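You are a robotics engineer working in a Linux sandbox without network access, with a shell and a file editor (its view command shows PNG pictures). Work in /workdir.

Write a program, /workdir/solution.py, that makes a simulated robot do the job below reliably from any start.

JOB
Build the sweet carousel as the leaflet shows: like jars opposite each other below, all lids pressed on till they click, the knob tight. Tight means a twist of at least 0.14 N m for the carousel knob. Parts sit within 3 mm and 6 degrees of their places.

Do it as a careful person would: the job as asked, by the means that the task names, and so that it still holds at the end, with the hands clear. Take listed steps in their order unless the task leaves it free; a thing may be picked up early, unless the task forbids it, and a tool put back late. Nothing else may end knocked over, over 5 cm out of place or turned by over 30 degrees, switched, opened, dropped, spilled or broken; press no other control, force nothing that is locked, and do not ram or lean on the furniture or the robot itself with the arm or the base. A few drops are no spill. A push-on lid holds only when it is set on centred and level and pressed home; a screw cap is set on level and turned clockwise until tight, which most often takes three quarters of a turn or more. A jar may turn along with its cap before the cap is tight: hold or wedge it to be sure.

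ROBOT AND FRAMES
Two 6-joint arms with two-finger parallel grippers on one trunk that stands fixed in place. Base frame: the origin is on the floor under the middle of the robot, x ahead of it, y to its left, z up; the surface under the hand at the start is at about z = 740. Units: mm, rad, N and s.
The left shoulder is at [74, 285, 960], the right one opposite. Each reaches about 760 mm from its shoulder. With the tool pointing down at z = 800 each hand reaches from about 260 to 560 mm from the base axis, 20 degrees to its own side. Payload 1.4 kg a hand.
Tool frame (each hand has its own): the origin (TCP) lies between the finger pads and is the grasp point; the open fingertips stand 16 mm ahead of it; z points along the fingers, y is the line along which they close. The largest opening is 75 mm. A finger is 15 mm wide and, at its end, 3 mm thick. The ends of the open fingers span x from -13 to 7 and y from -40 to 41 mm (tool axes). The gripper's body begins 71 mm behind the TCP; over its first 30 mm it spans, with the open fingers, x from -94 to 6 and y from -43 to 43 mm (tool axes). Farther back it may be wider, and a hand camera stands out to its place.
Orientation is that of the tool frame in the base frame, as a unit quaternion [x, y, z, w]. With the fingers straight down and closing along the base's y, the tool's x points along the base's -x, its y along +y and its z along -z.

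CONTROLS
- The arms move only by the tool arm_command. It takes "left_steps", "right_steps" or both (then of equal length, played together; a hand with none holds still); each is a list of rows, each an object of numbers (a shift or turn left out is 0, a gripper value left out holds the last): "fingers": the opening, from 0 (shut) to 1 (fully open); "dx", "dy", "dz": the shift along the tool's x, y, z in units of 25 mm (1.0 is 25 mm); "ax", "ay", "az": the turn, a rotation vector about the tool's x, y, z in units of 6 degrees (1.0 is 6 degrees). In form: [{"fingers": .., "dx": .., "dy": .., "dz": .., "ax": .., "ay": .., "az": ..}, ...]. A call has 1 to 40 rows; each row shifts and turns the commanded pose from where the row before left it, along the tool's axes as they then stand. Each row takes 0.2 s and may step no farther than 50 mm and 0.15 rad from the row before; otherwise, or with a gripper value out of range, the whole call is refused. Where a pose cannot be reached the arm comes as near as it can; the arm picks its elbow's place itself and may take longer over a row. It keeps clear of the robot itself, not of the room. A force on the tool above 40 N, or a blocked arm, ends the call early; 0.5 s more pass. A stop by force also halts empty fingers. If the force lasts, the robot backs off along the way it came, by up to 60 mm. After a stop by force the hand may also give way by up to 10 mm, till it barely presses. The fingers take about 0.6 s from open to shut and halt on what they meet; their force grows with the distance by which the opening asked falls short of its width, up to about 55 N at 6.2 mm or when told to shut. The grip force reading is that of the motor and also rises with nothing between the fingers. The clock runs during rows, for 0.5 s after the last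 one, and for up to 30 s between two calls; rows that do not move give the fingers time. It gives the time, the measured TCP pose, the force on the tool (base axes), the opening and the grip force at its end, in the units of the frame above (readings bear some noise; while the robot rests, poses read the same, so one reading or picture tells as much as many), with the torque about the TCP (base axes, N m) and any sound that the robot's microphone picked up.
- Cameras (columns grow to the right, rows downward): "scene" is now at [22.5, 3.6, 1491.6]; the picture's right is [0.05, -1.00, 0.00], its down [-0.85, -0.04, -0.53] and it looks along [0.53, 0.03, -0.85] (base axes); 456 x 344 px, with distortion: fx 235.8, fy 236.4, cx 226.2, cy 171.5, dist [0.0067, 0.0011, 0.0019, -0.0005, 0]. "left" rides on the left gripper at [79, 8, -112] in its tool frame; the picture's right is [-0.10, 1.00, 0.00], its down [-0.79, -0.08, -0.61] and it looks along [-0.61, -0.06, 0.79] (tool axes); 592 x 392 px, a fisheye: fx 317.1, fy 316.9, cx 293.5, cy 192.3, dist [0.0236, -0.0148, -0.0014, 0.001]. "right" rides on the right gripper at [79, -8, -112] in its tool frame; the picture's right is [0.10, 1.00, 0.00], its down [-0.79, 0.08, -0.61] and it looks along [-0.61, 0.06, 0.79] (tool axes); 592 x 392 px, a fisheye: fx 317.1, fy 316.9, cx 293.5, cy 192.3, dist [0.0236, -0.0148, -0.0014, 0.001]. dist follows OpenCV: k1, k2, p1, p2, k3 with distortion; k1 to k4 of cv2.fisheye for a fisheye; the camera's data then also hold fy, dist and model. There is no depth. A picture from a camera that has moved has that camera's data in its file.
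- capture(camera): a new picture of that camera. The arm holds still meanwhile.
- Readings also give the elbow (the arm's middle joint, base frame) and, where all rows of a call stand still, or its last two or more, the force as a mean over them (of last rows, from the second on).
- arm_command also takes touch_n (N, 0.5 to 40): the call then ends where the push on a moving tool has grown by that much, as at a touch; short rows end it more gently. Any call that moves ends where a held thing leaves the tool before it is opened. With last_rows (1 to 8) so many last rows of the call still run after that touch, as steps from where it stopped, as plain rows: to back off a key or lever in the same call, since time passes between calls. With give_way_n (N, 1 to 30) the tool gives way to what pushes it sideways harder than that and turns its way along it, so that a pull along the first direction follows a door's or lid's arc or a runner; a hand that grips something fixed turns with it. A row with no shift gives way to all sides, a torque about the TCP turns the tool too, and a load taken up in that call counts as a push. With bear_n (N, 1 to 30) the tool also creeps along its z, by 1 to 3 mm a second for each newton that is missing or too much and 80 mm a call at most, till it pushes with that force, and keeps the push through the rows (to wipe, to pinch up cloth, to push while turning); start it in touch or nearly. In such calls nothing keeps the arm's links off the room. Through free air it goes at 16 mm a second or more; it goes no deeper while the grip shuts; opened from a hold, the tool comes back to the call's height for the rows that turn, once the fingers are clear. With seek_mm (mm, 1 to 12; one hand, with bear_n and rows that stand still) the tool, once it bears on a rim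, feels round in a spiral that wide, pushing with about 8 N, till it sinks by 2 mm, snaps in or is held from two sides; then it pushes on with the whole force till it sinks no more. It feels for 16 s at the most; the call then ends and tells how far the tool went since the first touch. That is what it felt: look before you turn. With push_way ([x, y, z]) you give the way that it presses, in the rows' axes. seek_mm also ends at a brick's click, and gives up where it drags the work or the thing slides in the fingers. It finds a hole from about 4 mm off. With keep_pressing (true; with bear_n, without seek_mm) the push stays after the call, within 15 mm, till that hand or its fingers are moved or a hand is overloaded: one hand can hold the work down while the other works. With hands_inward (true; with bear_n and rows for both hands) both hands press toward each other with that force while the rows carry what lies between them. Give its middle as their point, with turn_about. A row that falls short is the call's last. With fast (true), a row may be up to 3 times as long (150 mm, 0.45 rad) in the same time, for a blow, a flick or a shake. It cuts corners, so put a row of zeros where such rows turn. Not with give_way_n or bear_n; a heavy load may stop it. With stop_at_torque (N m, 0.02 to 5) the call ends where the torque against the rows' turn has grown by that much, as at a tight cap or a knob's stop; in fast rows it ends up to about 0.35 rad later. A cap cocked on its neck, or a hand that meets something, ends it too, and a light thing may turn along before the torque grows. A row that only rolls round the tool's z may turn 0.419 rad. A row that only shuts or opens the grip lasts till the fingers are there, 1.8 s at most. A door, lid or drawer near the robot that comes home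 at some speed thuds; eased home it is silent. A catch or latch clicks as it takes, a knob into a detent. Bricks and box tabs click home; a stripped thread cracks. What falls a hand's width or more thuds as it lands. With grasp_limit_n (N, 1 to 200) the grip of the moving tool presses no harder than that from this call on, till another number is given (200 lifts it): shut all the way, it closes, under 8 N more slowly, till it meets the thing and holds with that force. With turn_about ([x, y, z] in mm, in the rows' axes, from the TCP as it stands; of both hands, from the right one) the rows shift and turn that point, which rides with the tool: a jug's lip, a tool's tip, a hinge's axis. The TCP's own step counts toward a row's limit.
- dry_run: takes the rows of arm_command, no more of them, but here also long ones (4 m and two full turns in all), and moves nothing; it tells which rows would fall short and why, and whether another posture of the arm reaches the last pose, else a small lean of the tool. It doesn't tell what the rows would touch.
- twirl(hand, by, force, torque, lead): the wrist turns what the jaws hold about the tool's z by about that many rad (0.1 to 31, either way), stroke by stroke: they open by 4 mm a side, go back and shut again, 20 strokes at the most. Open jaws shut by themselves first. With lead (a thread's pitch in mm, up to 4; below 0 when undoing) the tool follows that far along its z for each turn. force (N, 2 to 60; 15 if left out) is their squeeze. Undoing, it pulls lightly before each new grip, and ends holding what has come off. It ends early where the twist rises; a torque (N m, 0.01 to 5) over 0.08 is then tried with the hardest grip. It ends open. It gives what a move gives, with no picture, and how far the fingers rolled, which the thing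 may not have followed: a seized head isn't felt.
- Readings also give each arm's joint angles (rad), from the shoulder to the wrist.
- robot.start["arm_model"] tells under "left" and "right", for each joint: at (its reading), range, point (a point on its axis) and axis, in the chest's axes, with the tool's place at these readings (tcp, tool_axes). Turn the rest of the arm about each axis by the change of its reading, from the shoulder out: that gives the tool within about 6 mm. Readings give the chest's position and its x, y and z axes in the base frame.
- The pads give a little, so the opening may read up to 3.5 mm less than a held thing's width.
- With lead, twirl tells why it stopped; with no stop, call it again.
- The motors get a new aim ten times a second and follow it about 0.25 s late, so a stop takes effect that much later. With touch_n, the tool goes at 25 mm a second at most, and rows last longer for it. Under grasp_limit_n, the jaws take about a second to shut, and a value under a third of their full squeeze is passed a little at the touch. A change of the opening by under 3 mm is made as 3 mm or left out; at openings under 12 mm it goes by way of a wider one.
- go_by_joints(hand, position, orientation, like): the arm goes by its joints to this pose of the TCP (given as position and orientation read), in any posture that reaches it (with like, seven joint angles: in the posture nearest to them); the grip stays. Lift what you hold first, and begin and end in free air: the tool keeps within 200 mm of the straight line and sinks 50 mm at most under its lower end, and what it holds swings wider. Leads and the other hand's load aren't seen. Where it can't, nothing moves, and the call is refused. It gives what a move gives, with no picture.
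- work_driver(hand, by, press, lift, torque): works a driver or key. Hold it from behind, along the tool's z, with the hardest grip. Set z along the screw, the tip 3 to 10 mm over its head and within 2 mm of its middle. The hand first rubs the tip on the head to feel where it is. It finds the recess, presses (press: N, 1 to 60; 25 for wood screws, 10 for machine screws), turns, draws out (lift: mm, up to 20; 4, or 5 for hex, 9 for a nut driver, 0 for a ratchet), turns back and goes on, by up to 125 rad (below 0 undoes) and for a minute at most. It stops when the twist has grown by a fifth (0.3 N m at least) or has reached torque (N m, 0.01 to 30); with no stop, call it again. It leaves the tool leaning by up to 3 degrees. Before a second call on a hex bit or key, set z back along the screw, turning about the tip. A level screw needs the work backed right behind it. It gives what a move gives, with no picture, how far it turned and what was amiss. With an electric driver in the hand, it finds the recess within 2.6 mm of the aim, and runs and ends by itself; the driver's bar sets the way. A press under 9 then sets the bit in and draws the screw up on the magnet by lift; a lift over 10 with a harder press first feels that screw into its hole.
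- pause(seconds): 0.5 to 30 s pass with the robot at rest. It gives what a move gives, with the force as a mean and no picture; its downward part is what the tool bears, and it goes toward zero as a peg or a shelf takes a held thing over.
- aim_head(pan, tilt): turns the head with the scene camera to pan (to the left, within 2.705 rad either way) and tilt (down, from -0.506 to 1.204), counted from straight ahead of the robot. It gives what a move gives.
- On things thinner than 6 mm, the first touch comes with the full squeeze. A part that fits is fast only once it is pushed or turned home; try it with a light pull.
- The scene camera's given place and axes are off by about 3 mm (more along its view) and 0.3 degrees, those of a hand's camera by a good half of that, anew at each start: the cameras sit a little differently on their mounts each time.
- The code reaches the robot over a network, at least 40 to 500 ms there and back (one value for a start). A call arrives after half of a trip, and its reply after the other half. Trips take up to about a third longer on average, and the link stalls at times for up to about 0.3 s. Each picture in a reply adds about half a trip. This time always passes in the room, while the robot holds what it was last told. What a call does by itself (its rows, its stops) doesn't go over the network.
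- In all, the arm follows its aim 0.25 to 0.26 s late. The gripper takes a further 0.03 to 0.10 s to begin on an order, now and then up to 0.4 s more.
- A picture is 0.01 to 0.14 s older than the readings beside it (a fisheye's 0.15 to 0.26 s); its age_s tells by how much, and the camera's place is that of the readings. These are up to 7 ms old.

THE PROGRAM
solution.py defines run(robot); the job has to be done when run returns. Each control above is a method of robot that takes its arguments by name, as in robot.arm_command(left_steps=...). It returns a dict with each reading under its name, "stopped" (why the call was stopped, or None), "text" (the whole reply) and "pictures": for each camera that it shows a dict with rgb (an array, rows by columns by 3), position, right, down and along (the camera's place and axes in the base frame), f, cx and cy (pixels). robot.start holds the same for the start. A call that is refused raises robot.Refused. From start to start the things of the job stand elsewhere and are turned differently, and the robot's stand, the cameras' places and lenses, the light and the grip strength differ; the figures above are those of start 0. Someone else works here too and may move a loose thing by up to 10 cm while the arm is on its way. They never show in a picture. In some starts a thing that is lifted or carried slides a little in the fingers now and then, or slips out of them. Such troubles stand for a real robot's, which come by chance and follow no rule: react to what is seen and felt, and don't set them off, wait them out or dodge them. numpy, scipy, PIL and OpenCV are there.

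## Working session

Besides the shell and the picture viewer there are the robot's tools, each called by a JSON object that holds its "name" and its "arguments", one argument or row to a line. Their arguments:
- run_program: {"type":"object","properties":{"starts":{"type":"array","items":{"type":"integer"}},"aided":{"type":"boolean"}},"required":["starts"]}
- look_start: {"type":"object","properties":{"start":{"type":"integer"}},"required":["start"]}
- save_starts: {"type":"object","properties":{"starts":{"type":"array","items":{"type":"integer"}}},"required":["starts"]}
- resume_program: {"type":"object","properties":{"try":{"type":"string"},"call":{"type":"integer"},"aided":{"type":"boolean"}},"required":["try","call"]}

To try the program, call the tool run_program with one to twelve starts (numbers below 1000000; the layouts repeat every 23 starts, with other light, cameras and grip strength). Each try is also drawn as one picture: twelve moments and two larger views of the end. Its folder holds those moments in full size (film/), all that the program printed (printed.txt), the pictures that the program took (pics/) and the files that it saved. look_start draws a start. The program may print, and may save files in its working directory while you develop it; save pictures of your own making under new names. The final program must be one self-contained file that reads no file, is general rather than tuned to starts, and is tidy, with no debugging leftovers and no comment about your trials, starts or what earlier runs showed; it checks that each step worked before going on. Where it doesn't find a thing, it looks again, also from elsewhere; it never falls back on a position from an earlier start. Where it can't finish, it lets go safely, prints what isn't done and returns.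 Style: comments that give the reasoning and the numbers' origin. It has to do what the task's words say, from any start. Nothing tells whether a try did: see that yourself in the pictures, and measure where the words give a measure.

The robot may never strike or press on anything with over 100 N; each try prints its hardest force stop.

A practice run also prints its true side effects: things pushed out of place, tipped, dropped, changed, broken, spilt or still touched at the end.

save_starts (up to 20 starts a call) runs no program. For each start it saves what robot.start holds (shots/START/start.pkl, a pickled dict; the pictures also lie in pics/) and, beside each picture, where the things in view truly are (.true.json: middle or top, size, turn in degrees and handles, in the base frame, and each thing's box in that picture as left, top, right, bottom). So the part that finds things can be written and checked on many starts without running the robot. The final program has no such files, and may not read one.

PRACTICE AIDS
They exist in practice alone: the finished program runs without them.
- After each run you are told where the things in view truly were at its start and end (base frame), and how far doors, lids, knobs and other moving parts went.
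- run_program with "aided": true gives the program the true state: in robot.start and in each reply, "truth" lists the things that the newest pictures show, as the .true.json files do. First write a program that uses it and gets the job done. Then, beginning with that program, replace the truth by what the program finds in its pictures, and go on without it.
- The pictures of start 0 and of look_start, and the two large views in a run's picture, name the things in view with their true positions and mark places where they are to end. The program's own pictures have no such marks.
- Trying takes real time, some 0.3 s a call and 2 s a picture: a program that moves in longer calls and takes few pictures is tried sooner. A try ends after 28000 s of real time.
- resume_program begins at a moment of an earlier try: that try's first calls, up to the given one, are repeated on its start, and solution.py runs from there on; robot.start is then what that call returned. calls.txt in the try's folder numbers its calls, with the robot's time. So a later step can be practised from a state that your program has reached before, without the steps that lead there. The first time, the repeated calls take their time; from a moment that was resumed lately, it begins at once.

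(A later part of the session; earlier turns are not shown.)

```bash
cd /workdir && ls && wc -l src/*.py && cat build.sh && cat src/a_base.py src/b_parts.py
```

```text
__pycache__
build.sh
crop2.py
crops.py
dev
lay.py
mont.py
pics
runs
shots
solution.py
src
start0
stats.py
tr.sh
up.py
v
   169 src/a_base.py
   263 src/b_parts.py
   210 src/c_vision.py
   293 src/d_arm.py
   306 src/e_world.py
   231 src/f_plan.py
   370 src/g_hands.py
   483 src/h_job.py
  2325 total
#!/bin/bash
# build.sh [tail]: joins the modules; with a tail, the development harness is added
cd /workdir; cat src/*.py > solution.py
if [ -n "$1" ]; then cat dev/tap.py dev/xp.py dev/$1.py >> solution.py; fi
python -m py_compile solution.py && wc -l solution.py
"""Builds the sweet carousel in the order of its leaflet.

The arms' readings are several millimetres and degrees off, while the holes leave well under a millimetre of play.
So one Kalman filter holds the errors of both arms and all cameras together with the pose of every part, and each
picture refines it through the parts' edges. Every step is planned from that filter and checked in a new picture.
Units are mm, rad and N; a pose is a 4x4 matrix in the base frame.
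"""
import itertools
import re
from collections import namedtuple
from contextlib import contextmanager, suppress
from functools import partial

import cv2
import numpy as np
from scipy.spatial import ConvexHull
from scipy.spatial.transform import Rotation

TABLE = 740.0
UP = np.array([0.0, 0.0, 1.0])
DEG = np.pi / 180


class Trouble(Exception):
    """A step did not work; the text says what was seen or felt."""


# ---------------------------------------------------------------- geometry

def turn(axis, angle):
    """Rotation matrix about the x (0), y (1) or z (2) axis."""
    c, s = np.cos(angle), np.sin(angle)
    i, j = (axis + 1) % 3, (axis + 2) % 3
    R = np.eye(3)
    R[i, i], R[i, j], R[j, i], R[j, j] = c, -s, s, c
    return R


def frame(p=(0, 0, 0), R=None):
    T = np.eye(4)
    T[:3, 3] = p
    if R is not None:
        T[:3, :3] = R
    return T


def invert(T):
    return frame(-T[:3, 3] @ T[:3, :3], T[:3, :3].T)


def apply(T, points):
    return np.asarray(points, float) @ T[:3, :3].T + T[:3, 3]


def nudge(step):
    """The pose change for three shifts followed by a rotation vector."""
    return frame(step[:3], cv2.Rodrigues(np.array(step[3:], float))[0])


def rotvec(R):
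    return Rotation.from_matrix(R).as_rotvec()


def adjoint(T):
    """Takes a small motion in the axes of T to the same motion about the base origin."""
    A = np.zeros((6, 6))
    A[:3, :3] = A[3:, 3:] = T[:3, :3]
    A[:3, 3:] = np.cross(T[:3, 3], T[:3, :3].T).T
    return A


def shifted(T, by):
    return frame(T[:3, 3] + by, T[:3, :3])


def level(T):
    """T turned by the least angle that stands its z axis upright."""
    axis = np.cross(T[:3, 2], UP)
    return frame(T[:3, 3], nudge(np.r_[0, 0, 0, unit(axis) * tilt(T)])[:3, :3] @ T[:3, :3])


def tilt(T):
    return np.arccos(np.clip(T[2, 2], -1, 1))


def unit(v):
    return v / (np.linalg.norm(v, axis=-1, keepdims=True) + 1e-12)


def ray(angle):
    """Level unit vectors at these bearings."""
    return np.stack([np.cos(angle), np.sin(angle), np.zeros_like(angle, dtype=float)], -1)


def bearing(v):
    return np.arctan2(v[..., 1], v[..., 0])


def apart(a, b):
    return np.hypot(a[..., 0] - b[..., 0], a[..., 1] - b[..., 1])


def wrap(angle, period=2 * np.pi):
    return (angle + period / 2) % period - period / 2


def cheapest(options):
    """Of tuples that begin with a cost, the one with the least."""
    return min(options, key=lambda option: option[0])


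def attitude(heading, lean):
    """Tool axes with the fingers closing level, tipped from straight down by lean toward the bearing heading."""
    return turn(2, heading) @ turn(1, np.pi - lean)


# ---------------------------------------------------------------- kinematics
# The link lengths and joint ranges are those of robot.start["arm_model"]; the left arm mirrors the right one.

SIDE = {"left": -1, "right": 1}
UPPER_ARM, FOREARM, ELBOW_OFFSET, WRIST = 263.9, 244.7, 60.0, 71.8
FLANGE_TO_TCP = np.array([43.9, 0.0, 168.5])
Q_LOW = np.array([-2.58, -1.535, 0.035, -1.535, 0.035, -2.059])
Q_HIGH = np.array([3.02, 2.059, 3.054, 1.535, 3.106, 2.059])
# The front left top corner of the plate that carries the arms, measured in pictures and with dry runs.
PLATE = np.array([155.0, 445.0, 850.0])


def shoulder(hand):
    return np.array([60.0, -300.0 * SIDE[hand], 960.0])


def forward(hand, q):
    """The tool pose, and a point on each joint's axis with the direction of that axis."""
    m = SIDE[hand]
    R1 = turn(2, m * q[0])
    R2, R3, R4 = (R1 @ turn(1, a) for a in np.cumsum(q[1:4]))
    R5 = R4 @ turn(0, m * (q[4] - np.pi / 2))
    R6 = R5 @ turn(2, m * q[5])
    points = np.cumsum([shoulder(hand), 20.2 * R1[:, 0], UPPER_ARM * R2[:, 2],
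                        R3 @ [-ELBOW_OFFSET, 0, FOREARM], WRIST * R4[:, 2], np.zeros(3)], 0)
    axes = np.array([m * UP, R1[:, 1], R1[:, 1], R1[:, 1], m * R4[:, 0], m * R5[:, 2]])
    return frame(points[5] + R6 @ FLANGE_TO_TCP, R6), points, axes


def inverse(hand, T):
    """Joint angles with the elbow up; beyond the arm's length they give the stretched arm."""
    m = SIDE[hand]
    w = apply(T, -FLANGE_TO_TCP) - shoulder(hand)
    A = turn(2, -bearing(w)) @ T[:3, :3]
    pitch = np.arctan2(A[0, 2], A[2, 2]) % (2 * np.pi)
    r = np.hypot(w[0], w[1]) - 20.2 - WRIST * np.sin(pitch)
    z = w[2] - WRIST * np.cos(pitch)
    a, b = UPPER_ARM, np.hypot(ELBOW_OFFSET, FOREARM)
    bend = np.arccos(np.clip((r * r + z * z - a * a - b * b) / (2 * a * b), -1, 1))
    q2 = np.arctan2(r, z) - np.arctan2(b * np.sin(bend), a + b * np.cos(bend))
    q3 = bend + np.arctan2(ELBOW_OFFSET, FOREARM)
    return np.array([m * bearing(w), q2, q3, pitch - q2 - q3,
                     np.pi / 2 - m * np.arcsin(np.clip(A[1, 2], -1, 1)), m * np.arctan2(A[1, 0], A[1, 1])])


def joint_motions(points, axes):
    """How each joint moves the tool, as a motion about the base origin."""
    return np.vstack([np.cross(points, axes).T, axes.T])


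def joint_torques(points, axes, at, force):
    """Torques (N m) that a force at a point puts on the joints."""
    return (np.cross(at - points, force) * axes).sum(1) / 1000


# ---------------------------------------------------------------- the parts of the kit
# Sizes were measured in close pictures. A part's own frame has its origin in the middle of its underside.

# An edge is a circle (or the pair of side lines of a cylinder) across which a mix of the colour channels falls.
MIXES = dict(light=(1 / 3, 1 / 3, 1 / 3), dark=(-1 / 3, -1 / 3, -1 / 3), red=(1, -1, 0), shade=(1, 0, 0),
             yellow=(.5, .5, -1), green=(-.5, 1, -.5), purple=(0, -1, 1), blue=(-1, 0, 1), brass=(.2, .6, -1.1),
             either=(0, 0, 0))
Edge = namedtuple("Edge", "form mix radius z z_top middle", defaults=(0.0, (0.0, 0.0)))

# solids: cylinders (radius, bottom, top). grip: the radius where it is taken, the fingertips' usual and greatest height.
# patch: radius and height of a spot that shows the part's colour; tint: that spot's hue range (degrees), least
# saturation and range of brightness, all relative to the table top. weight: N. pockets: their places on a tier.
# toppled: the tilt at which it comes to lie if it falls over, give or take (degrees). glass: a jar's faint edges.
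Kind = namedtuple("Kind", "count solids edges grip patch tint weight pockets toppled glass", defaults=((), (), ()))


def tier(radius, hub_top, pockets, circle, pocket_radius, grip_height, weight):
    places = [circle * ray(2 * np.pi * i / pockets)[:2] for i in range(pockets)]
    edges = [Edge("top", "red", radius, 10), Edge("bottom", "red", radius, 0), Edge("hole", "shade", 5.1, hub_top)]
    edges += [Edge("hole", "shade", pocket_radius, 9.4, middle=place) for place in places]
    return Kind(1, [(radius, 0, 10), (13, 10, hub_top)], edges, (13, grip_height, hub_top - 12), (30, 10),
                (335, 375, .4, .6, 3), weight, places)


def jar(count, mix, hues, radius, height, label, weight):
    edges = [Edge("low", mix, radius, label[0]), Edge("high", mix, radius, label[1]), Edge("sides", mix, radius, *label)]
    glass = [Edge("bottom", "either", radius - 1, 0), Edge("sides", "either", radius - 8, height - 10, height),
             Edge("top", "either", radius - 8, height)]
    return Kind(count, [(radius, 0, height - 11), (radius - 6, height - 11, height)], edges,
                (radius, .45 * height, height - 22), (radius, np.mean(label)), (*hues, .2, .5, 3.5), weight,
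                toppled=(90, 1), glass=glass)


def disc(mix, radius, height):
    return [Edge("top", mix, radius, height), Edge("bottom", mix, radius, 0), Edge("sides", mix, radius, 0, height)]


# In the order of the leaflet.
KINDS = {
    "foot": Kind(1, [(75, 0, 10), (13, 10, 35), (5, 35, 221)],
                 [Edge("top", "dark", 73.95, 8.4), Edge("bottom", "dark", 73.95, 0), Edge("sides", "either", 5, 120, 205),
                  Edge("sides", "either", 4, 207, 221)],
                 None, (50, 10), (0, 360, 0, .2, .95), 0),
    "washer": Kind(1, [(16, 0, 8)], disc("light", 15.9, 8) + [Edge("crease", "light", 16.1, 8), Edge("hole", "light", 5.4, 8)],
                   (16, 1.5, 3), (11, 8), (0, 360, 0, 1.5, 9), 0.1),
    "large tier": tier(97.6, 30, 4, 64.0, 28.2, 13, 2.6),
    "grape jar": jar(2, "purple", (240, 290), 27, 69, (21.7, 40.7), 1.15),
    "lemon jar": jar(2, "yellow", (42, 75), 27, 69, (21.7, 40.7), 1.15),
    "white lid": Kind(4, [(22, 0, 15)], [Edge("top", "light", 21.35, 15), Edge("crease", "light", 21.9, 13.8),
                                         Edge("bottom", "light", 22, 0), Edge("sides", "light", 22, 0, 14)],
                      (22, 3, 10), (0, 15), (0, 360, 0, 1.5, 9), 0.1),
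    "sleeve": Kind(1, [(11, 0, 75)], [Edge("rim", "light", 11, 75), Edge("hole", "light", 5.3, 75), Edge("sides", "either", 11, 0, 75),
                                      Edge("bottom", "either", 11, 0)],
                   (11, 45, 60), (8, 75), (0, 360, 0, .9, 9), 0.5, toppled=(90, 1)),
    "small tier": tier(81.8, 60, 3, 53.1, 24.2, 30, 2.0),
    "knob": Kind(1, [(8.3, 0, 17), (13.5, 17, 32)],
                 [Edge("dome", "brass", 13.3, 28.7, 33.7), Edge("sides", "brass", 13.3, 17.5, 29),
                  Edge("bottom", "brass", 8.2, 0), Edge("sides", "brass", 8.2, 0, 17)],
                 (13.5, 15, 24), (5, 28), (25, 60, .4, .4, 4), 0.5, toppled=(80, 7)),
    "mint jar": jar(3, "green", (115, 170), 23, 57, (17.4, 32.7), 0.7),
    "blue lid": Kind(3, [(19, 0, 14.5)], disc("blue", 18.6, 14.4), (19, 3, 10), (0, 14.4), (205, 238, .35, .8, 5), 0.1),
}

Outline = namedtuple("Outline", "points along outward mix length edge")


def outline(edges, eye):
    """Points on these edges of a part that show from the place eye, all in the part's own frame."""
    pieces = []
    for index, edge in enumerate(edges):
        if edge.form == "sides":
            n = max(2, int((edge.z_top - edge.z) / 5))
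            graze = np.arccos(min(1, edge.radius / (np.hypot(eye[0], eye[1]) + 1e-9)))
            out = np.repeat(ray(bearing(eye) + np.array([graze, -graze])), n, 0)
            points = edge.radius * out + np.outer(np.tile(np.linspace(edge.z, edge.z_top, n + 2)[1:-1], 2), UP)
            along, shows, length = 0 * out + UP, np.full(2 * n, graze > 1), (edge.z_top - edge.z) / (n + 1)
        else:
            n = int(np.clip(1.6 * edge.radius, 14, 90))
            out = ray(2 * np.pi * (np.arange(n) + .5) / n)
            points = edge.radius * out + [*edge.middle, edge.z]
            along, length = np.cross(UP, out), 2 * np.pi * edge.radius / n
            view = unit(eye - points)
            side, face = (view * out).sum(1), view[:, 2]
            if edge.form == "dome":
                # The silhouette of a flattened half ball climbs its far side until the surface faces across the view.
                rise = np.arctan2(-side * (edge.z_top - edge.z), face * edge.radius)[:, None]
                points = edge.radius * np.cos(rise) * out + (edge.z + (edge.z_top - edge.z) * np.sin(rise)) * UP
            # A rim is a silhouette where just one of the two surfaces that meet in it faces the camera.
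            shows, out = {"top": ((side * face < 0) & (abs(side) > .05), out + UP),
                          "bottom": ((side * face > 0) & (abs(side) > .12), out - UP),
                          "dome": ((side < -.1) & (face > .05), out + UP),
                          "crease": ((side > .2) & (face > .15), out),
                          "rim": (face > .25, out),
                          "hole": (face > .25, -out),
                          "low": (side > .2, 0 * out - UP),
                          "high": (side > .2, 0 * out + UP)}[edge.form]
        k = shows.sum()
        pieces.append((points[shows], along[shows], out[shows], np.tile(np.float32(MIXES[edge.mix]), (k, 1)),
                       np.full(k, length), np.full(k, index)))
    return Outline(*map(np.concatenate, zip(*pieces)))


def moved(line, T):
    return line._replace(points=apply(T, line.points), along=line.along @ T[:3, :3].T, outward=line.outward @ T[:3, :3].T)


def tipped(kind, angle):
    """The pose of a part that touches the table, tipped toward x by this angle, in a frame under its coloured part."""
    depth = max(radius * abs(np.sin(angle)) - z * np.cos(angle) for radius, *ends in kind.solids for z in ends)
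    return frame([-min(kind.patch[1], .75 * kind.solids[-1][2]) * np.sin(angle), 0, depth], turn(1, angle))


# ---------------------------------------------------------------- what is believed, and how firmly

class Belief:
    """An error-state Kalman filter. Each owner holds its own best values and takes corrections through correct()."""

    def __init__(self):
        self.cov = np.zeros((0, 0))
        self.owners = []

    def add(self, owner, spread):
        n, k = len(self.cov), len(spread)
        self.cov = np.pad(self.cov, (0, k))
        self.owners.append(owner)
        owner.states = slice(n, n + k)
        self.loosen(owner, spread)

    def loosen(self, owner, spread):
        self.cov[owner.states, owner.states] += np.diag(np.square(spread))

    def replace(self, states, mapping):
        """The errors of these states become the given linear mapping of all errors."""
        self.cov[states] = mapping @ self.cov
        self.cov[:, states] = self.cov @ mapping.T

    def learn(self, mapping, information, pull):
        """Takes in a measurement of mapping @ errors; pull is its information times the measured value."""
        spread = self.cov @ mapping.T
        gain = spread @ np.linalg.inv(np.eye(len(pull)) + information @ mapping @ spread)
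        self.cov -= gain @ information @ spread.T
        self.cov = (self.cov + self.cov.T) / 2
        change = gain @ pull
        for owner in self.owners:
            owner.correct(change[owner.states])


class Node:
    """A frame that hangs on a parent (None: on the base frame), with six errors along and about its own axes."""

    def __init__(self, belief, parent, local, spread):
        self.belief, self.parent, self.local = belief, parent, local
        belief.add(self, spread)

    def pose(self):
        return self.parent.pose() @ self.local if self.parent else self.local

    def place(self):
        return self.pose()[:3, 3]

    def motion(self):
        """How each error moves this frame, as a motion about the base origin."""
        J = self.parent.motion() if self.parent else np.zeros((6, len(self.belief.cov)))
        J[:, self.states] += adjoint(self.pose())
        return J

    def motion_against(self, other):
        """How each error moves this frame against another one, in this frame's axes."""
        return adjoint(invert(self.pose())) @ (self.motion() - (other.motion() if other else 0))

    def correct(self, change):
        self.local = self.local @ nudge(change)

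    def hang(self, parent, pose, kept, spread):
        """Hangs the frame on a new parent at this pose. kept (6x6) says which of its errors remain."""
        mapping = kept @ self.motion_against(parent)
        self.parent, self.local = parent, invert(parent.pose()) @ pose if parent else pose
        self.belief.replace(self.states, mapping)
        self.belief.loosen(self, spread)

    def reset(self, parent, local, spread):
        """Hangs the frame on a parent anew and forgets what was known of it."""
        self.hang(parent, parent.pose() @ local if parent else local, np.zeros((6, 6)), spread)


def play(across, up=0.0, tipped=0.0, spun=0.0):
    """The spread of a part's six errors, from mm and degrees."""
    return np.array([across, across, up, tipped * DEG, tipped * DEG, spun * DEG])


class Seat(namedtuple("Seat", "host spot catches play tip aside", defaults=(0.0, 0.0))):
    """A place for a part. spot: where its underside ends, in the frame of the host (None: on the table).
    catches: the heights above that at which it can catch on its way down. play: how loosely it sits there.
    tip: how far the part is still tipped away from the wrist when it is let go. aside: the heading wished for the
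    hand, counted from the arm's own plane."""

    def place(self):
        return apply(self.host.pose(), self.spot) if self.host else np.array(self.spot)

    def tier(self):
        """The tier that the seat turns with, if any."""
        return self.host and next((part for part in self.host.chain() if part.kind.pockets), None)


class Part(Node):
    def __init__(self, belief, name):
        super().__init__(belief, None, np.eye(4), np.zeros(6))
        self.name, self.kind = name, KINDS[name]
        self.sighting = None    # how it matched the newest picture; None if it was hidden there
        self.credit = 0         # recent pictures that showed it on the table, less those that did not
        self.origin = None      # its find (kind, camera, pose), till a second picture has shown it
        self.lost = False       # clearly missing from where it was believed to be
        self.way_round = 0.0    # for a lying jar, the evidence that its top is at the end where it is believed to be
        self.seat = None        # where it was last let go
        self.fitted = False     # seen to sit properly in its seat on the carousel
        self.clicked = False    # a lid that was heard to click on its jar
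        self.fast = False       # a lid that is pressed home, or the knob when it is tight
        self.attempts = []      # the arm and the lean of each attempt to bring it somewhere
        self.moves = 0          # attempts to stand it elsewhere on the table
        self.failures = 0       # attempts to make it fast that did not work

    def chain(self):
        """This part and those that bear it, from the top down."""
        return [self] + (self.parent.chain() if isinstance(self.parent, Part) else [])

    def lies(self):
        return self.parent is None and tilt(self.local) > 45 * DEG

    def table_play(self, across):
        """The spread of its errors after a shift on the table. The x axis of a lying part points down."""
        return np.array([0, 1, 1, DEG, 0, 0]) * across if self.lies() else play(across)

    def grudge(self, arm, lean):
        """A cost for taking it as before, so that an attempt that did not work is varied."""
        return sum(.4 + .4 * (lean == earlier) for taker, earlier in self.attempts if taker is arm)

    def settle(self, slack=0):
        """Expects the part in its seat again, as loosely as it sits there and by this slack more."""
        host, pose = self.seat.host, self.pose()
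        spin = turn(2, bearing((invert(host.pose()) @ pose if host else pose)[:3, 0]))
        spot = self.seat.spot if host else [*pose[:2, 3], TABLE]
        self.reset(host, frame(spot, spin), self.seat.play + slack)

    def spin_unknown(self):
        last = self.states.stop - 1
        return len(self.kind.pockets) > 0 and self.belief.cov[last, last] > (6 * DEG) ** 2

    def spin_by(self, angle, doubt):
        """The part has turned about its axis by this angle, give or take so many degrees."""
        kept = np.diag([1, 1, 1, 1, 1, 0]) @ adjoint(frame(R=turn(2, -angle)))
        self.hang(self.parent, self.pose() @ frame(R=turn(2, angle)), kept, play(0, spun=doubt))

    @contextmanager
    def turned(self, angle):
        """Imagines the part, and all that it carries, turned by this angle for a moment."""
        local = self.local
        self.local = local @ frame(R=turn(2, angle))
        try:
            yield
        finally:
            self.local = local
```

```bash
cd /workdir && cat src/c_vision.py src/d_arm.py
```

```text
# ---------------------------------------------------------------- pictures

# No single picture of a part is trusted beyond the accuracy of the part's model.
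MODEL_ACCURACY = play(.15, .15, .3, .2)


def camera_frame(picture):
    u, _, v = np.linalg.svd(np.array([picture["right"], picture["down"], picture["along"]], float).T)
    return frame(picture["position"], u @ v)


class Shot:
    """One picture with its lens. blocked marks the pixels that the camera's own gripper covers."""

    def __init__(self, picture, camera):
        self.camera = camera
        self.image = np.asarray(picture["rgb"], np.float32)
        self.focal = np.array([picture["f"], picture.get("fy", picture["f"])])
        self.centre = np.array([picture["cx"], picture["cy"]])
        self.lens = np.r_[picture.get("dist", ()), np.zeros(5)]
        self.fisheye = picture.get("model") == "fisheye"
        self.size = np.array(self.image.shape[1::-1])
        self.blocked = np.zeros(self.image.shape[:2], np.uint8)
        self.accuracy = MODEL_ACCURACY
        smooth = cv2.GaussianBlur(self.image, (0, 0), 1.3 if self.fisheye else .8)
        self.slopes = [cv2.Sobel(smooth, cv2.CV_32F, 1 - i, i) / 8 for i in (0, 1)]

    def pixels(self, X):
        """Pixels of points given in the camera's frame (OpenCV's two lens models)."""
        k = self.lens
        if self.fisheye:
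            r = np.hypot(X[..., 0], X[..., 1]) + 1e-9
            t = np.arctan2(r, X[..., 2])
            flat = X[..., :2] * (t * np.polyval([k[3], k[2], k[1], k[0], 1], t * t) / r)[..., None]
        else:
            x, y = (X[..., i] / np.maximum(X[..., 2], 1e-3) for i in (0, 1))
            r2 = x * x + y * y
            grow = np.polyval([k[4], k[1], k[0], 1], r2)
            flat = np.stack([x * grow + 2 * k[2] * x * y + k[3] * (r2 + 2 * x * x),
                             y * grow + 2 * k[3] * x * y + k[2] * (r2 + 2 * y * y)], -1)
        return flat * self.focal + self.centre

    def project(self, points):
        return self.pixels(apply(invert(self.camera.pose()), points))

    def overlooks(self, places):
        """Whether it looks down on these places by over 20 degrees. A flatter view confuses height with distance."""
        eye = self.camera.place()
        return eye[2] - TABLE > np.tan(20 * DEG) * apart(places, eye)

    def shows(self, uv, fingers_too=True):
        inside = ((uv > 3) & (uv < self.size - 4)).all(-1)
        u, v = np.moveaxis(np.clip(uv, 0, self.size - 1).astype(int), -1, 0)
        return inside & (self.blocked[v, u] < (1 if fingers_too else 2))

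    @staticmethod
    def sample(image, uv):
        flat = np.pad(uv.reshape(-1, 2), ((0, -(uv.size // 2) % 256), (0, 0))).astype(np.float32).reshape(-1, 256, 2)
        values = cv2.remap(image, flat, None, cv2.INTER_CUBIC, borderMode=cv2.BORDER_REPLICATE)
        return values.reshape(-1, 3)[:uv.size // 2].reshape(*uv.shape[:-1], 3)

    def trace(self, T, line):
        """For an outline at pose T: its pixels, their outward normals, the length of edge (px) that each stands for,
        and how each pixel moves (2x6) with the part's six errors."""
        to_camera = invert(self.camera.pose()) @ T
        X = apply(to_camera, line.points)
        uv = self.pixels(X)
        rate = np.stack([self.pixels(X + .1 * axis) - uv for axis in to_camera[:3, :3].T], -1) / .1
        tangent, outward = (np.einsum("nij,nj->ni", rate, v) for v in (line.along, line.outward))
        normal = unit(tangent[:, ::-1] * [1, -1])
        normal *= np.sign((normal * outward).sum(1))[:, None]
        rate = np.concatenate([rate, np.cross(line.points[:, None], rate)], -1)
        return np.where(X[:, 2:] > 20, uv, -99), normal, np.linalg.norm(tangent, axis=1) * line.length, rate

    def edge_strength(self, uv, normal, mix):
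        """From -1 to 1: how well the picture's slope at each pixel suits an edge with this normal."""
        across = -sum(self.sample(self.slopes[i], uv) * normal[..., i:i + 1] for i in (0, 1))
        # Slopes of 10 grey levels a pixel are clear edges; an edge of unknown sign counts for less.
        return np.where(mix.any(-1), np.tanh((across * mix).sum(-1) / 10), np.tanh(abs(across).mean(-1) / 10) - .3)

    def edge_offsets(self, uv, normal, mix, reach):
        """How far along its normal each edge point truly lies (px, to a tenth or so), and the contrast there."""
        steps = np.arange(-reach - 1, reach + 1.01, .5)
        across = uv[:, None] + steps[:, None] * normal[:, None]
        profile = sum(self.sample(self.image, across + k * (normal[:, ::-1] * [1, -1])[:, None]) for k in (-1, 0, 1)) / 3
        fall = profile[:, :-4] + profile[:, 1:-3] - profile[:, 3:-1] - profile[:, 4:]
        fall = np.where(mix.any(1)[:, None], (fall * mix[:, None]).sum(2), abs(fall).mean(2))
        steps = steps[2:-2]
        peak = (fall[:, 1:-1] >= fall[:, :-2]) & (fall[:, 1:-1] > fall[:, 2:])
        i = 1 + np.argmax(np.where(peak, fall[:, 1:-1], -1) * np.exp(-(steps[1:-1] / reach) ** 2), 1)
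        rows = np.arange(len(i))
        a, b, c = (fall[rows, i + k] for k in (-1, 0, 1))
        return steps[i] + np.clip(.25 * (a - c) / np.minimum(a - 2 * b + c, -1e-3), -.5, .5), b * peak[rows, i - 1]


def hidden(eye, points, parts, balls):
    """Which points are hidden from the eye by these parts, these balls (x, y, z, radius) or the robot's plate."""
    distance = np.linalg.norm(points - eye, axis=1)[:, None]
    ways = (points - eye) / distance
    along = ways @ (balls[:, :3] - eye).T
    miss = ((balls[:, :3] - eye) ** 2).sum(1) - along ** 2
    covered = ((miss < balls[:, 3] ** 2) & (along > 0) & (along < distance)).any(1)
    crossing = eye + ways * (PLATE[2] - eye[2]) / (ways[:, 2:] + 1e-9)
    covered |= (eye[2] > PLATE[2]) & (points[:, 2] < PLATE[2]) & (crossing[:, 0] < PLATE[0] + 6) & (abs(crossing[:, 1]) < PLATE[1] + 6)
    for part, T, margin in parts:
        e, d = (eye - T[:3, 3]) @ T[:3, :3], ways @ T[:3, :3] + 1e-9
        radius, bottom, top = (np.array(part.kind.solids) + [margin, -margin, margin]).T
        a, b = (d[:, :2] ** 2).sum(1)[:, None], (d[:, :2] @ e[:2])[:, None]
        root = b * b - a * (e[:2] @ e[:2] - radius ** 2)
        half = np.sqrt(np.maximum(root, 0))
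        caps = np.sort([(bottom - e[2]) / d[:, 2:], (top - e[2]) / d[:, 2:]], 0)
        enter, leave = np.maximum((-b - half) / a, caps[0]), np.minimum((half - b) / a, caps[1])
        covered |= ((root > 0) & (enter < leave) & (leave > 0) & (enter < distance - 3)).any(1)
    return covered


# step: the part's six errors; share: the part of the visible outline that was found; length: of that outline (px).
Sighting = namedtuple("Sighting", "step information pull share length surprise")


def fit_outline(shot, T, line, cov, held=False):
    """Fits an outline, believed at pose T with covariance cov, to the picture. None if too little of it shows."""

    def solve(information, pull):
        return cov @ np.linalg.solve(np.eye(6) + information @ cov, pull)

    uv, normal, length, rate = shot.trace(T, line)
    shows = shot.shows(uv, not held)
    if shows.sum() < 10 or length[shows].sum() < 16:
        return None

    # First the outline is tried on a grid of poses, up to three standard deviations along each way in which its
    # errors move it across itself. The grid is 1.5 px fine, or coarser if that would take over 4000 poses.
    some = np.flatnonzero(shows)[::1 + shows.sum() // 70]
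    variances, ways = np.linalg.eigh(cov)
    root = ways * np.sqrt(np.maximum(variances, 0))
    _, sizes, modes = np.linalg.svd(np.einsum("ni,nij->nj", normal[some], rate[some]) @ root / np.sqrt(len(some)))
    counts = next(n for n in (np.floor(3 * sizes / fine) for fine in 1.5 * 1.2 ** np.arange(60)) if (2 * n + 1).prod() < 4000)
    tries = np.stack(np.meshgrid(*(np.arange(-n, n + 1) * 3 / (n + .5) for n in counts)), -1).reshape(-1, 6)
    odds = (tries ** 2).sum(1)
    steps = tries[odds < 13] @ modes @ root.T
    tried = uv[some] + np.einsum("nij,hj->hni", rate[some], steps)
    score = (shot.edge_strength(tried, normal[some], line.mix[some]) * shot.shows(tried, not held)).mean(1)
    step = steps[np.argmax(score - .012 * odds[odds < 13])]

    # Then each edge point looks for its edge, in ever narrower strips, and the pose follows by least squares.
    for reach in (6, 4, 3, 2, 2) if shot.fisheye else (3, 2, 2):
        uv, normal, length, rate = shot.trace(T @ nudge(step), line)
        shows = shot.shows(uv, not held)
        if shows.sum() < 10:
            return None
        offset, contrast = shot.edge_offsets(uv[shows], normal[shows], line.mix[shows], reach)
        rows = np.einsum("ni,nij->nj", normal[shows], rate[shows])
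        signed = line.mix[shows].any(1)
        # Points scatter by about 0.4 px, and those nearer than 3 px to each other share their noise.
        weight = (np.clip(contrast / 30, 0, 1) ** 2 * np.minimum(length[shows] / 3, 1) * np.where(signed, 1, .4)
                  / (1 + (offset / (reach / 3)) ** 2) ** 2 / .4 ** 2)
        # Blur and sharpening make a whole outline look up to 0.2 px too wide or narrow; that is averaged out.
        weights = np.diag(weight) - np.outer(weight, weight) / (weight.sum() + 1 / .2 ** 2)
        information, pull = rows.T @ weights @ rows, rows.T @ weights @ (offset + rows @ step)
        damping = np.linalg.inv(np.eye(6) + information * shot.accuracy ** 2)
        information, pull = damping @ information, damping @ pull
        step = solve(information, pull)
    counted = length[shows] * np.where(signed, 1, .3)
    found = (abs(offset) < 1) & (contrast > 10)
    surprise = step @ (pull - information @ step)
    return Sighting(step, information, pull, counted[found].sum() / counted.sum(), counted.sum(), surprise)


def tinted(colours, tint):
    """Which of these colours (relative to the table top's) suit a kind's tint."""
    hue, saturation, value = cv2.cvtColor(np.float32(np.maximum(colours, 0))[None], cv2.COLOR_RGB2HSV)[0].T
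    first, last, least, darkest, brightest = tint
    # Kinds without a colour of their own must be nearly grey.
    right = ((hue - first) % 360 <= last - first) & (saturation > least) if least else saturation < .33
    return right & (value > darkest) & (value < brightest)


def candidates(shot, kind, places, table_colour, toppled):
    """Poses at these places on the table in which the picture shows a kind's colour and outline, with their scores."""
    eye = shot.camera.place()
    out, up = (0, 1.8 * kind.grip[0]) if toppled else kind.patch
    uv = shot.project(places + out * ray(bearing(eye - places)) + up * UP)
    places = places[shot.shows(uv) & tinted(shot.sample(shot.image, uv) / table_colour, kind.tint)]
    if not len(places):
        return []
    # The parts are round, so one outline, turned toward the camera, does for all places. One that has fallen over
    # needs an outline for each way in which it may point.
    stances = [frame(R=turn(2, angle * DEG)) @ tipped(kind, kind.toppled[0] * DEG)
               for angle in range(0, 360, 15)] if toppled else [np.eye(4)]
    turns = Rotation.from_rotvec(np.outer(bearing(eye - places), UP)).as_matrix()
    scores = np.zeros((len(places), len(stances)))
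    for i, T in enumerate(stances):
        line = moved(outline(kind.edges, apply(invert(T), [np.median(apart(places, eye)), 0, eye[2] - TABLE])), T)
        some = np.flatnonzero(toppled | (line.edge < 3) & line.mix.any(1))
        some = some[::1 + len(some) // 40]
        if len(some) >= 6:
            uv, ahead, outside = (shot.project(places[:, None] + np.einsum("gij,nj->gni", turns, (line.points + by)[some]))
                                  for by in (0, .2 * line.along, .2 * line.outward))
            normal = unit((ahead - uv)[..., ::-1] * [1, -1])
            normal *= np.sign((normal * (outside - uv)).sum(-1))[..., None]
            scores[:, i] = (shot.edge_strength(uv, normal, line.mix[some]) * shot.shows(uv)).mean(1)
    best = []
    while len(best) < kind.count + 6 and scores.max() > .3:
        g, i = np.unravel_index(scores.argmax(), scores.shape)
        best.append((scores[g, i], places[g], frame(places[g], turns[g]) @ stances[i]))
        scores[apart(places, places[g]) < 1.5 * kind.solids[0][0] + 5] = 0
    return best


# ---------------------------------------------------------------- an arm

FULL_OPENING = 75.0
FINGERTIP = np.array([6.5, 0, 16])      # the corner of the fingers that is lowest when the tool leans
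# The joints are springs (N m / rad) with dry friction, so each stops short of its command by a dead band (rad), which
# grows with each N m that the joint bears, give or take a scatter. All were fitted to readings of moves and pushes.
STIFFNESS = np.array([80, 80, 80, 10, 10, 10.0])
DEAD_BAND, DEAD_BAND_PER_NM = np.array([[3.4, .6, 4.2, 3.6, 2.8, 3.6], [0, 1.2, .5, 2.7, 19, 0]]) / 1000
SCATTER = np.array([2.5, 5, 5.5, 6.5, 4, 4]) / 1000
# Mean and spread of the error model: the stand's shift (mm) and tilt; each joint's zero; the links' bending per N m
# at joints 2 to 5; each joint's backlash; and a small rest in each joint that changes as the arm moves on.
ARM_ERRORS = np.r_[np.zeros(12), .001, .002, .006, .004, np.full(6, -.001), np.zeros(6)]
ARM_SPREADS = np.r_[6, 4, 4, .012, .018, .005, np.full(6, .035), .003, .003, .006, .008, np.full(6, .0015), np.full(6, .0015)]


def blob(middle, radius=0.0, half_height=0.0, rounding=0.0):
    """Everything that can collide is an upright cylinder with a rounded skin; a ball is one of no size."""
    return [*middle, radius, half_height, rounding]


def gaps(a, b):
    """The distance between each of the blobs a and each of the blobs b; below zero where they overlap."""
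    a, b = a[:, None], b[None]
    across = apart(a, b) - a[..., 3] - b[..., 3]
    up = abs(a[..., 2] - b[..., 2]) - a[..., 4] - b[..., 4]
    return (np.hypot(np.maximum(across, 0), np.maximum(up, 0)) + np.minimum(np.maximum(across, up), 0)
            - a[..., 5] - b[..., 5])


def finger_balls():
    """One finger, its inner face at y = 0: a wedge 15 mm wide and 3 thick at its end, 70 wide and 22 thick near its
    root, where it flares out to the body's width."""
    balls = [(-70, 12, -57, 9), (-87, 13, -61, 8)]
    for z in (14.5, 6, -3, -13, -25, -39, -54):
        r = np.interp(z, (-55, 14.5), (11, 1.5))
        near, far = 7 - r, np.interp(z, (-62, -43, -11, 15), (-66, -52, -31, -8.6)) + r
        balls += [(x, r, z, r) for x in np.linspace(near, far, 3 if z > -10 else 4)]
    return np.array(balls)


FINGER = finger_balls()
# The camera's stalk, the gripper's body as the task gives it, and the wrist behind it.
BODY = np.array([(x, 0, -125, 9) for x in (50, 30, 10)] + [(x, y, -80, 15) for x in (-79, -56, -32, -9) for y in (-28, 0, 28)]
                + [(x, y, -67, 4) for x in (-90, -44, 2) for y in (-39, -13, 13, 39)]
                + [(-44, 0, -125, 36), (-44, 0, -168, 40)], float)


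class Drive:
    """How to command an arm so that its joints come to rest where they should. Rows are only steps from the robot's
    own aim, which can't be read and creeps a little with each call. A Kalman filter follows that aim, a passing offset
    of each joint and its friction (as a share of the usual), from where moves in free air end."""

    def __init__(self, hand, pose):
        self.hand, self.aim = hand, pose
        self.offset, self.friction = np.zeros(6), np.ones(6)
        self.sense = np.zeros(6)    # which way each joint last moved, from -1 to 1
        self.cov = np.zeros((18, 18))
        self.cov[12:, 12:] = .15 ** 2 * (1 + np.eye(6))
        self.doubt(.5)

    def doubt(self, shift, turned=None):
        """The aim may have moved by so many mm, and have turned by 5 mrad for each unless the angle is given."""
        spread = adjoint(self.aim) * np.repeat([shift, shift / 200 if turned is None else turned], 3)
        self.cov[:6, :6] += spread @ spread.T

    def command(self, q, dead_band):
        return q + self.offset + self.friction * dead_band * self.sense

    def learn(self, q, dead_band):
        """The arm has come to rest in free air. q: the joint readings, less the joints' give under the load."""
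        fade = np.repeat([1, .85, 1], 6)
        self.offset *= .85
        self.cov = self.cov * np.outer(fade, fade) + np.diag(np.repeat([0, .0015, 0], 6) ** 2)
        T, points, axes = forward(self.hand, self.command(q, dead_band))
        off, rates = T @ invert(self.aim), joint_motions(points, axes)
        mapping = np.hstack([np.eye(6), -rates, -rates * dead_band * self.sense])
        noise = rates * SCATTER ** 2 @ rates.T + np.diag(play(.1, .1) ** 2)
        gain = self.cov @ mapping.T @ np.linalg.inv(mapping @ self.cov @ mapping.T + noise)
        change = gain @ np.r_[off[:3, 3], rotvec(off[:3, :3])]
        self.cov -= gain @ mapping @ self.cov
        self.aim = nudge(change[:6]) @ self.aim
        self.offset += change[6:12]
        self.friction = np.clip(self.friction + change[12:], .3, 2)

    def rows_to(self, goal):
        """The rows that take the aim to this pose; each may hold 50 mm and 0.15 rad."""
        step, self.aim = invert(self.aim) @ goal, goal
        n = int(max(np.linalg.norm(step[:3, 3]) / 49, np.linalg.norm(rotvec(step[:3, :3])) / .147)) + 1
        piece = rotvec(step[:3, :3]) / n
        shifts = [step[:3, 3] @ nudge(np.r_[0, 0, 0, i * piece])[:3, :3] / n for i in range(n)]
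        return [dict(zip(("dx", "dy", "dz", "ax", "ay", "az"), np.r_[shift / 25, piece / (6 * DEG)].tolist())) for shift in shifts]


class Arm:
    """Knows where its tool truly is, as far as the belief does, and moves it there."""

    def __init__(self, robot, belief, hand):
        self.robot, self.belief, self.hand = robot, belief, hand
        self.errors = ARM_ERRORS.copy()
        belief.add(self, ARM_SPREADS)
        self.held, self.q, self.push = None, None, 0.0
        self.last_lid = None    # the lid that the hand touched last; a click may come as late as when it lets go
        self.read(robot.start)
        self.drive = Drive(hand, self.read_pose)
        self.mount = invert(self.read_pose) @ camera_frame(robot.start["pictures"][hand])
        self.camera = Node(belief, self, self.mount, play(1.6, 2, .2, .2))
        self.body = np.vstack([[*apply(self.mount, [0, 0, -9]), 17], BODY])

    def read(self, reply):
        self.read_pose = frame(reply[self.hand + "_position"],
                               Rotation.from_quat(reply[self.hand + "_orientation"]).as_matrix())
        self.opening = reply[self.hand + "_gripper_width"]
        if self.last_lid and re.search("snap|click", str(reply.get("heard"))):
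            self.last_lid.clicked = True
        self.set_joints(inverse(self.hand, self.read_pose))

    def set_joints(self, q):
        if self.q is not None:
            # The model's small rest is forgotten over a third of a radian of joint travel.
            kept, rest = np.exp(-np.linalg.norm(q - self.q) / .35), slice(self.states.stop - 6, self.states.stop)
            self.errors[-6:] *= kept
            self.belief.replace(rest, kept * np.eye(len(self.belief.cov))[rest])
            self.belief.cov[rest, rest] += np.diag((1 - kept ** 2) * ARM_SPREADS[-6:] ** 2)
        self.q, self.known = q, None

    def correct(self, change):
        self.errors += change
        self.known = None

    def load(self, q, push=0.0):
        """Joint torques from the weight of what is held, and from pushing down with the fingertips."""
        T, points, axes = forward(self.hand, q)
        weight = self.held.kind.weight if self.held else 0
        return joint_torques(points, axes, apply(T, [0, 0, 8] if self.held else FINGERTIP), (push - weight) * UP)

    def burden(self, q):
        """Joint torques from the weight of the arm and of what it holds."""
        T, points, axes = forward(self.hand, q)
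        torque = self.load(q)
        # Rough weights (N) of the upper arm, forearm, wrist and gripper, each borne by the joints before it.
        for joints, at, weight in ((2, points[1:3].mean(0), 15), (3, points[2:4].mean(0), 10),
                                   (4, points[4], 9), (5, points[5] + 80 * T[:3, 2], 7)):
            torque[:joints] += joint_torques(points, axes, at, -weight * UP)[:joints]
        return torque

    def dead_band(self, q):
        return DEAD_BAND + DEAD_BAND_PER_NM * abs(self.burden(q))

    def effects(self, q):
        """How the true joint angles depend on the errors that follow the stand's."""
        return np.hstack([np.eye(6), np.diag(self.burden(q))[:, 1:5], np.diag(self.drive.sense), np.eye(6)])

    def stand(self):
        return frame(shoulder(self.hand)) @ nudge(self.errors[:6]) @ frame(-shoulder(self.hand))

    def pose(self):
        if self.known is None:
            self.known = self.stand() @ forward(self.hand, self.q + self.effects(self.q) @ self.errors[6:])[0]
        return self.known

    def motion(self):
        effects = self.effects(self.q)
        _, points, axes = forward(self.hand, self.q + effects @ self.errors[6:])
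        J = np.zeros((6, len(self.belief.cov)))
        J[:, self.states] = np.hstack([adjoint(frame(shoulder(self.hand))),
                                       adjoint(self.stand()) @ joint_motions(points, axes) @ effects])
        return J

    def true_joints(self, T):
        return inverse(self.hand, invert(self.stand()) @ T)

    def joints_for(self, T):
        """The joint readings at which the tool truly stands at T."""
        q = self.true_joints(T)
        return q - self.effects(q) @ self.errors[6:]

    def room_in_joints(self, T):
        """How far (rad) the joints stay from their stops at T. An elbow within 0.16 rad of straight counts as one."""
        q = self.true_joints(T) - self.errors[6:12]
        return min((q - Q_LOW).min(), (Q_HIGH - q).min(), q[2] - .4)

    def shakiness(self, T):
        """A cost for working with the elbow under 0.5 rad from straight, where friction lets the hand stray by 10 mm."""
        return (max(.75 - self.true_joints(T)[2] + self.errors[8], 0) / .15) ** 2

    def balls(self, T, opening):
        """The fingers, at one opening or several, and the rest of the arm as balls (x, y, z, radius), with the tool
        at T. The upper arm's four balls come last."""
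        fingers = np.vstack([(FINGER + [0, width / 2, 0, 0]) * [1, side, 1, 1] for width in np.ravel(opening) for side in (1, -1)])
        _, points, axes = forward(self.hand, inverse(self.hand, T))
        # The fifth joint's motor and its bracket stand out from the wrist, on the side away from the camera.
        out = -SIDE[self.hand] * axes[4]
        links = [(*(points[4] + 66 * out), 38), (*(points[3:5].mean(0) + 45 * out), 38)]
        links += [(*(points[i] + u * (points[i + 1] - points[i])), 48) for i in (2, 1) for u in (.25, .5, .75, 1)]
        fingers, body = (np.c_[apply(T, b[:, :3]), b[:, 3]] for b in (fingers, self.body))
        return fingers, np.vstack([body, links])

    def lowest(self, T, opening):
        """The height of the fingers' lowest point."""
        return min(z - radius for _, _, z, radius in self.balls(T, opening)[0])

    def send(self, aims, opening=None, **options):
        """Plays these commanded poses, at least a row for each; 40 rows fit into a call."""
        drive, rows = self.drive, []
        for aim in aims:
            rows += drive.rows_to(aim)
        if opening is not None:
            rows[0]["fingers"] = float(np.clip(opening / FULL_OPENING, 0, 1))
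        for first in range(0, len(rows), 40):
            reply = self.robot.arm_command(**{self.hand + "_steps": rows[first:first + 40]}, **options)
            self.read(reply)
            drive.doubt(.2, 0)
            if "out of reach" in reply["text"]:
                drive.doubt(15)
            if reply["stopped"]:
                # After a stop the robot aims at where it stands.
                drive.aim, drive.sense, self.push = self.read_pose, np.zeros(6), 0.0
                drive.doubt(3)
                raise Trouble(f"the {self.hand} arm was stopped: {reply['stopped']}")
        return reply

    def follow(self, poses, opening=None, free=True, push=0.0, rest=1):
        """Moves through these true tool poses, pushing down with so many newtons (one figure, or one for each pose).
        Each joint is commanded ahead by its dead band and by its give under the load. free: it ends in free air."""
        # A row that only moves the fingers lasts till they are there.
        drive, before = self.drive, self.q - self.load(self.q, self.push) / STIFFNESS
        aims = [] if opening is None else [drive.aim]
        for T, self.push in zip(poses, np.broadcast_to(push, len(poses))):
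            q = self.joints_for(T)
            q -= self.load(q, self.push) / STIFFNESS
            drive.sense, before = np.clip(drive.sense + (q - before) / .003, -1, 1), q
            aims.append(forward(self.hand, drive.command(q, self.dead_band(q)))[0])
        reply = self.send(aims + aims[-1:] * rest, opening)
        if free and self.short_of(poses[-1]) > 8:
            # Either the aim was lost or something is in the way; both call for starting from where the hand is.
            drive.doubt(15)
        if free:
            drive.learn(self.q - self.load(self.q) / STIFFNESS, self.dead_band(self.q))
        return reply

    def short_of(self, T):
        return np.linalg.norm(self.pose()[:3, 3] - T[:3, 3])

    def move(self, T, step=12, **options):
        """A straight move that starts and ends gently, with rows of this many mm at the most."""
        return self.follow(self.eased(partial(between, self.pose(), T), step), **options)

    def eased(self, path, step):
        """Poses along path(0..1). A radian of turning counts as 300 mm and one of the elbow as 200: near full stretch
        the elbow must swing far for each millimetre, which sets the arm rocking unless it is done slowly."""
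        shares = np.linspace(0, 1, 7)
        poses = [path(u) for u in shares]
        whole = invert(poses[0]) @ poses[-1]
        length = max(np.linalg.norm(whole[:3, 3]), 300 * np.linalg.norm(rotvec(whole[:3, :3])), 1)
        way = np.r_[0, np.cumsum(np.maximum(length / 6, 200 * abs(np.diff([self.true_joints(T)[2] for T in poses]))))]
        return [path(u) for u in np.interp(way[-1] * pace(way[-1] / step), way, shares)]

    def swing(self, stops, step):
        """Poses for swinging about the shoulder from each of these poses to the next."""
        legs = [(a, b) for a, b in zip(stops, stops[1:]) if not np.allclose(a, b)] or [(stops[0], stops[-1])]
        return [T for leg in legs for T in self.eased(partial(swung, self.hand, *leg), step)]

    def strength(self, T):
        """The hardest push (N) at T: an arm counts as blocked once its command runs 130 mm or 0.43 rad ahead."""
        q = self.joints_for(T)
        step = invert(forward(self.hand, q)[0]) @ forward(self.hand, q - self.load(q, 20) / STIFFNESS)[0]
        return 20 * min(125 / np.linalg.norm(step[:3, 3]), .41 / np.linalg.norm(rotvec(step[:3, :3])))

    def grip(self, opening, **options):
        return self.send([self.drive.aim] * 2, opening, **options)


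def between(A, B, u):
    return frame(A[:3, 3] + u * (B[:3, 3] - A[:3, 3]), A[:3, :3] @ nudge(np.r_[0, 0, 0, u * rotvec(A[:3, :3].T @ B[:3, :3])])[:3, :3])


def pace(steps):
    """Shares up to 1 on a cosine's pace, for a way that is so many of its longest steps long."""
    n = max(3, int(np.ceil(np.pi / 2 * steps)))
    return (1 - np.cos(np.pi * np.arange(1, n + 1) / n)) / 2


def swung(hand, A, B, u):
    """The pose at the share u of a swing about the shoulder from A to B; it stays in reach where both ends are."""
    hub = frame(shoulder(hand))
    a, b = (bearing(T[:3, 3] - hub[:3, 3]) for T in (A, B))
    flat_a, flat_b = (frame(R=turn(2, -angle)) @ invert(hub) @ T for angle, T in ((a, A), (b, B)))
    flat = between(flat_a, flat_b, u)
    # Far out it keeps to the chord, since an arc would bulge toward whatever stands behind the parts.
    flat[0, 3] = max(min(flat[0, 3], 350), flat[0, 3] * np.cos((b - a) / 2) / np.cos((b - a) * (u - .5)))
    return hub @ frame(R=turn(2, a + u * (b - a))) @ flat
```

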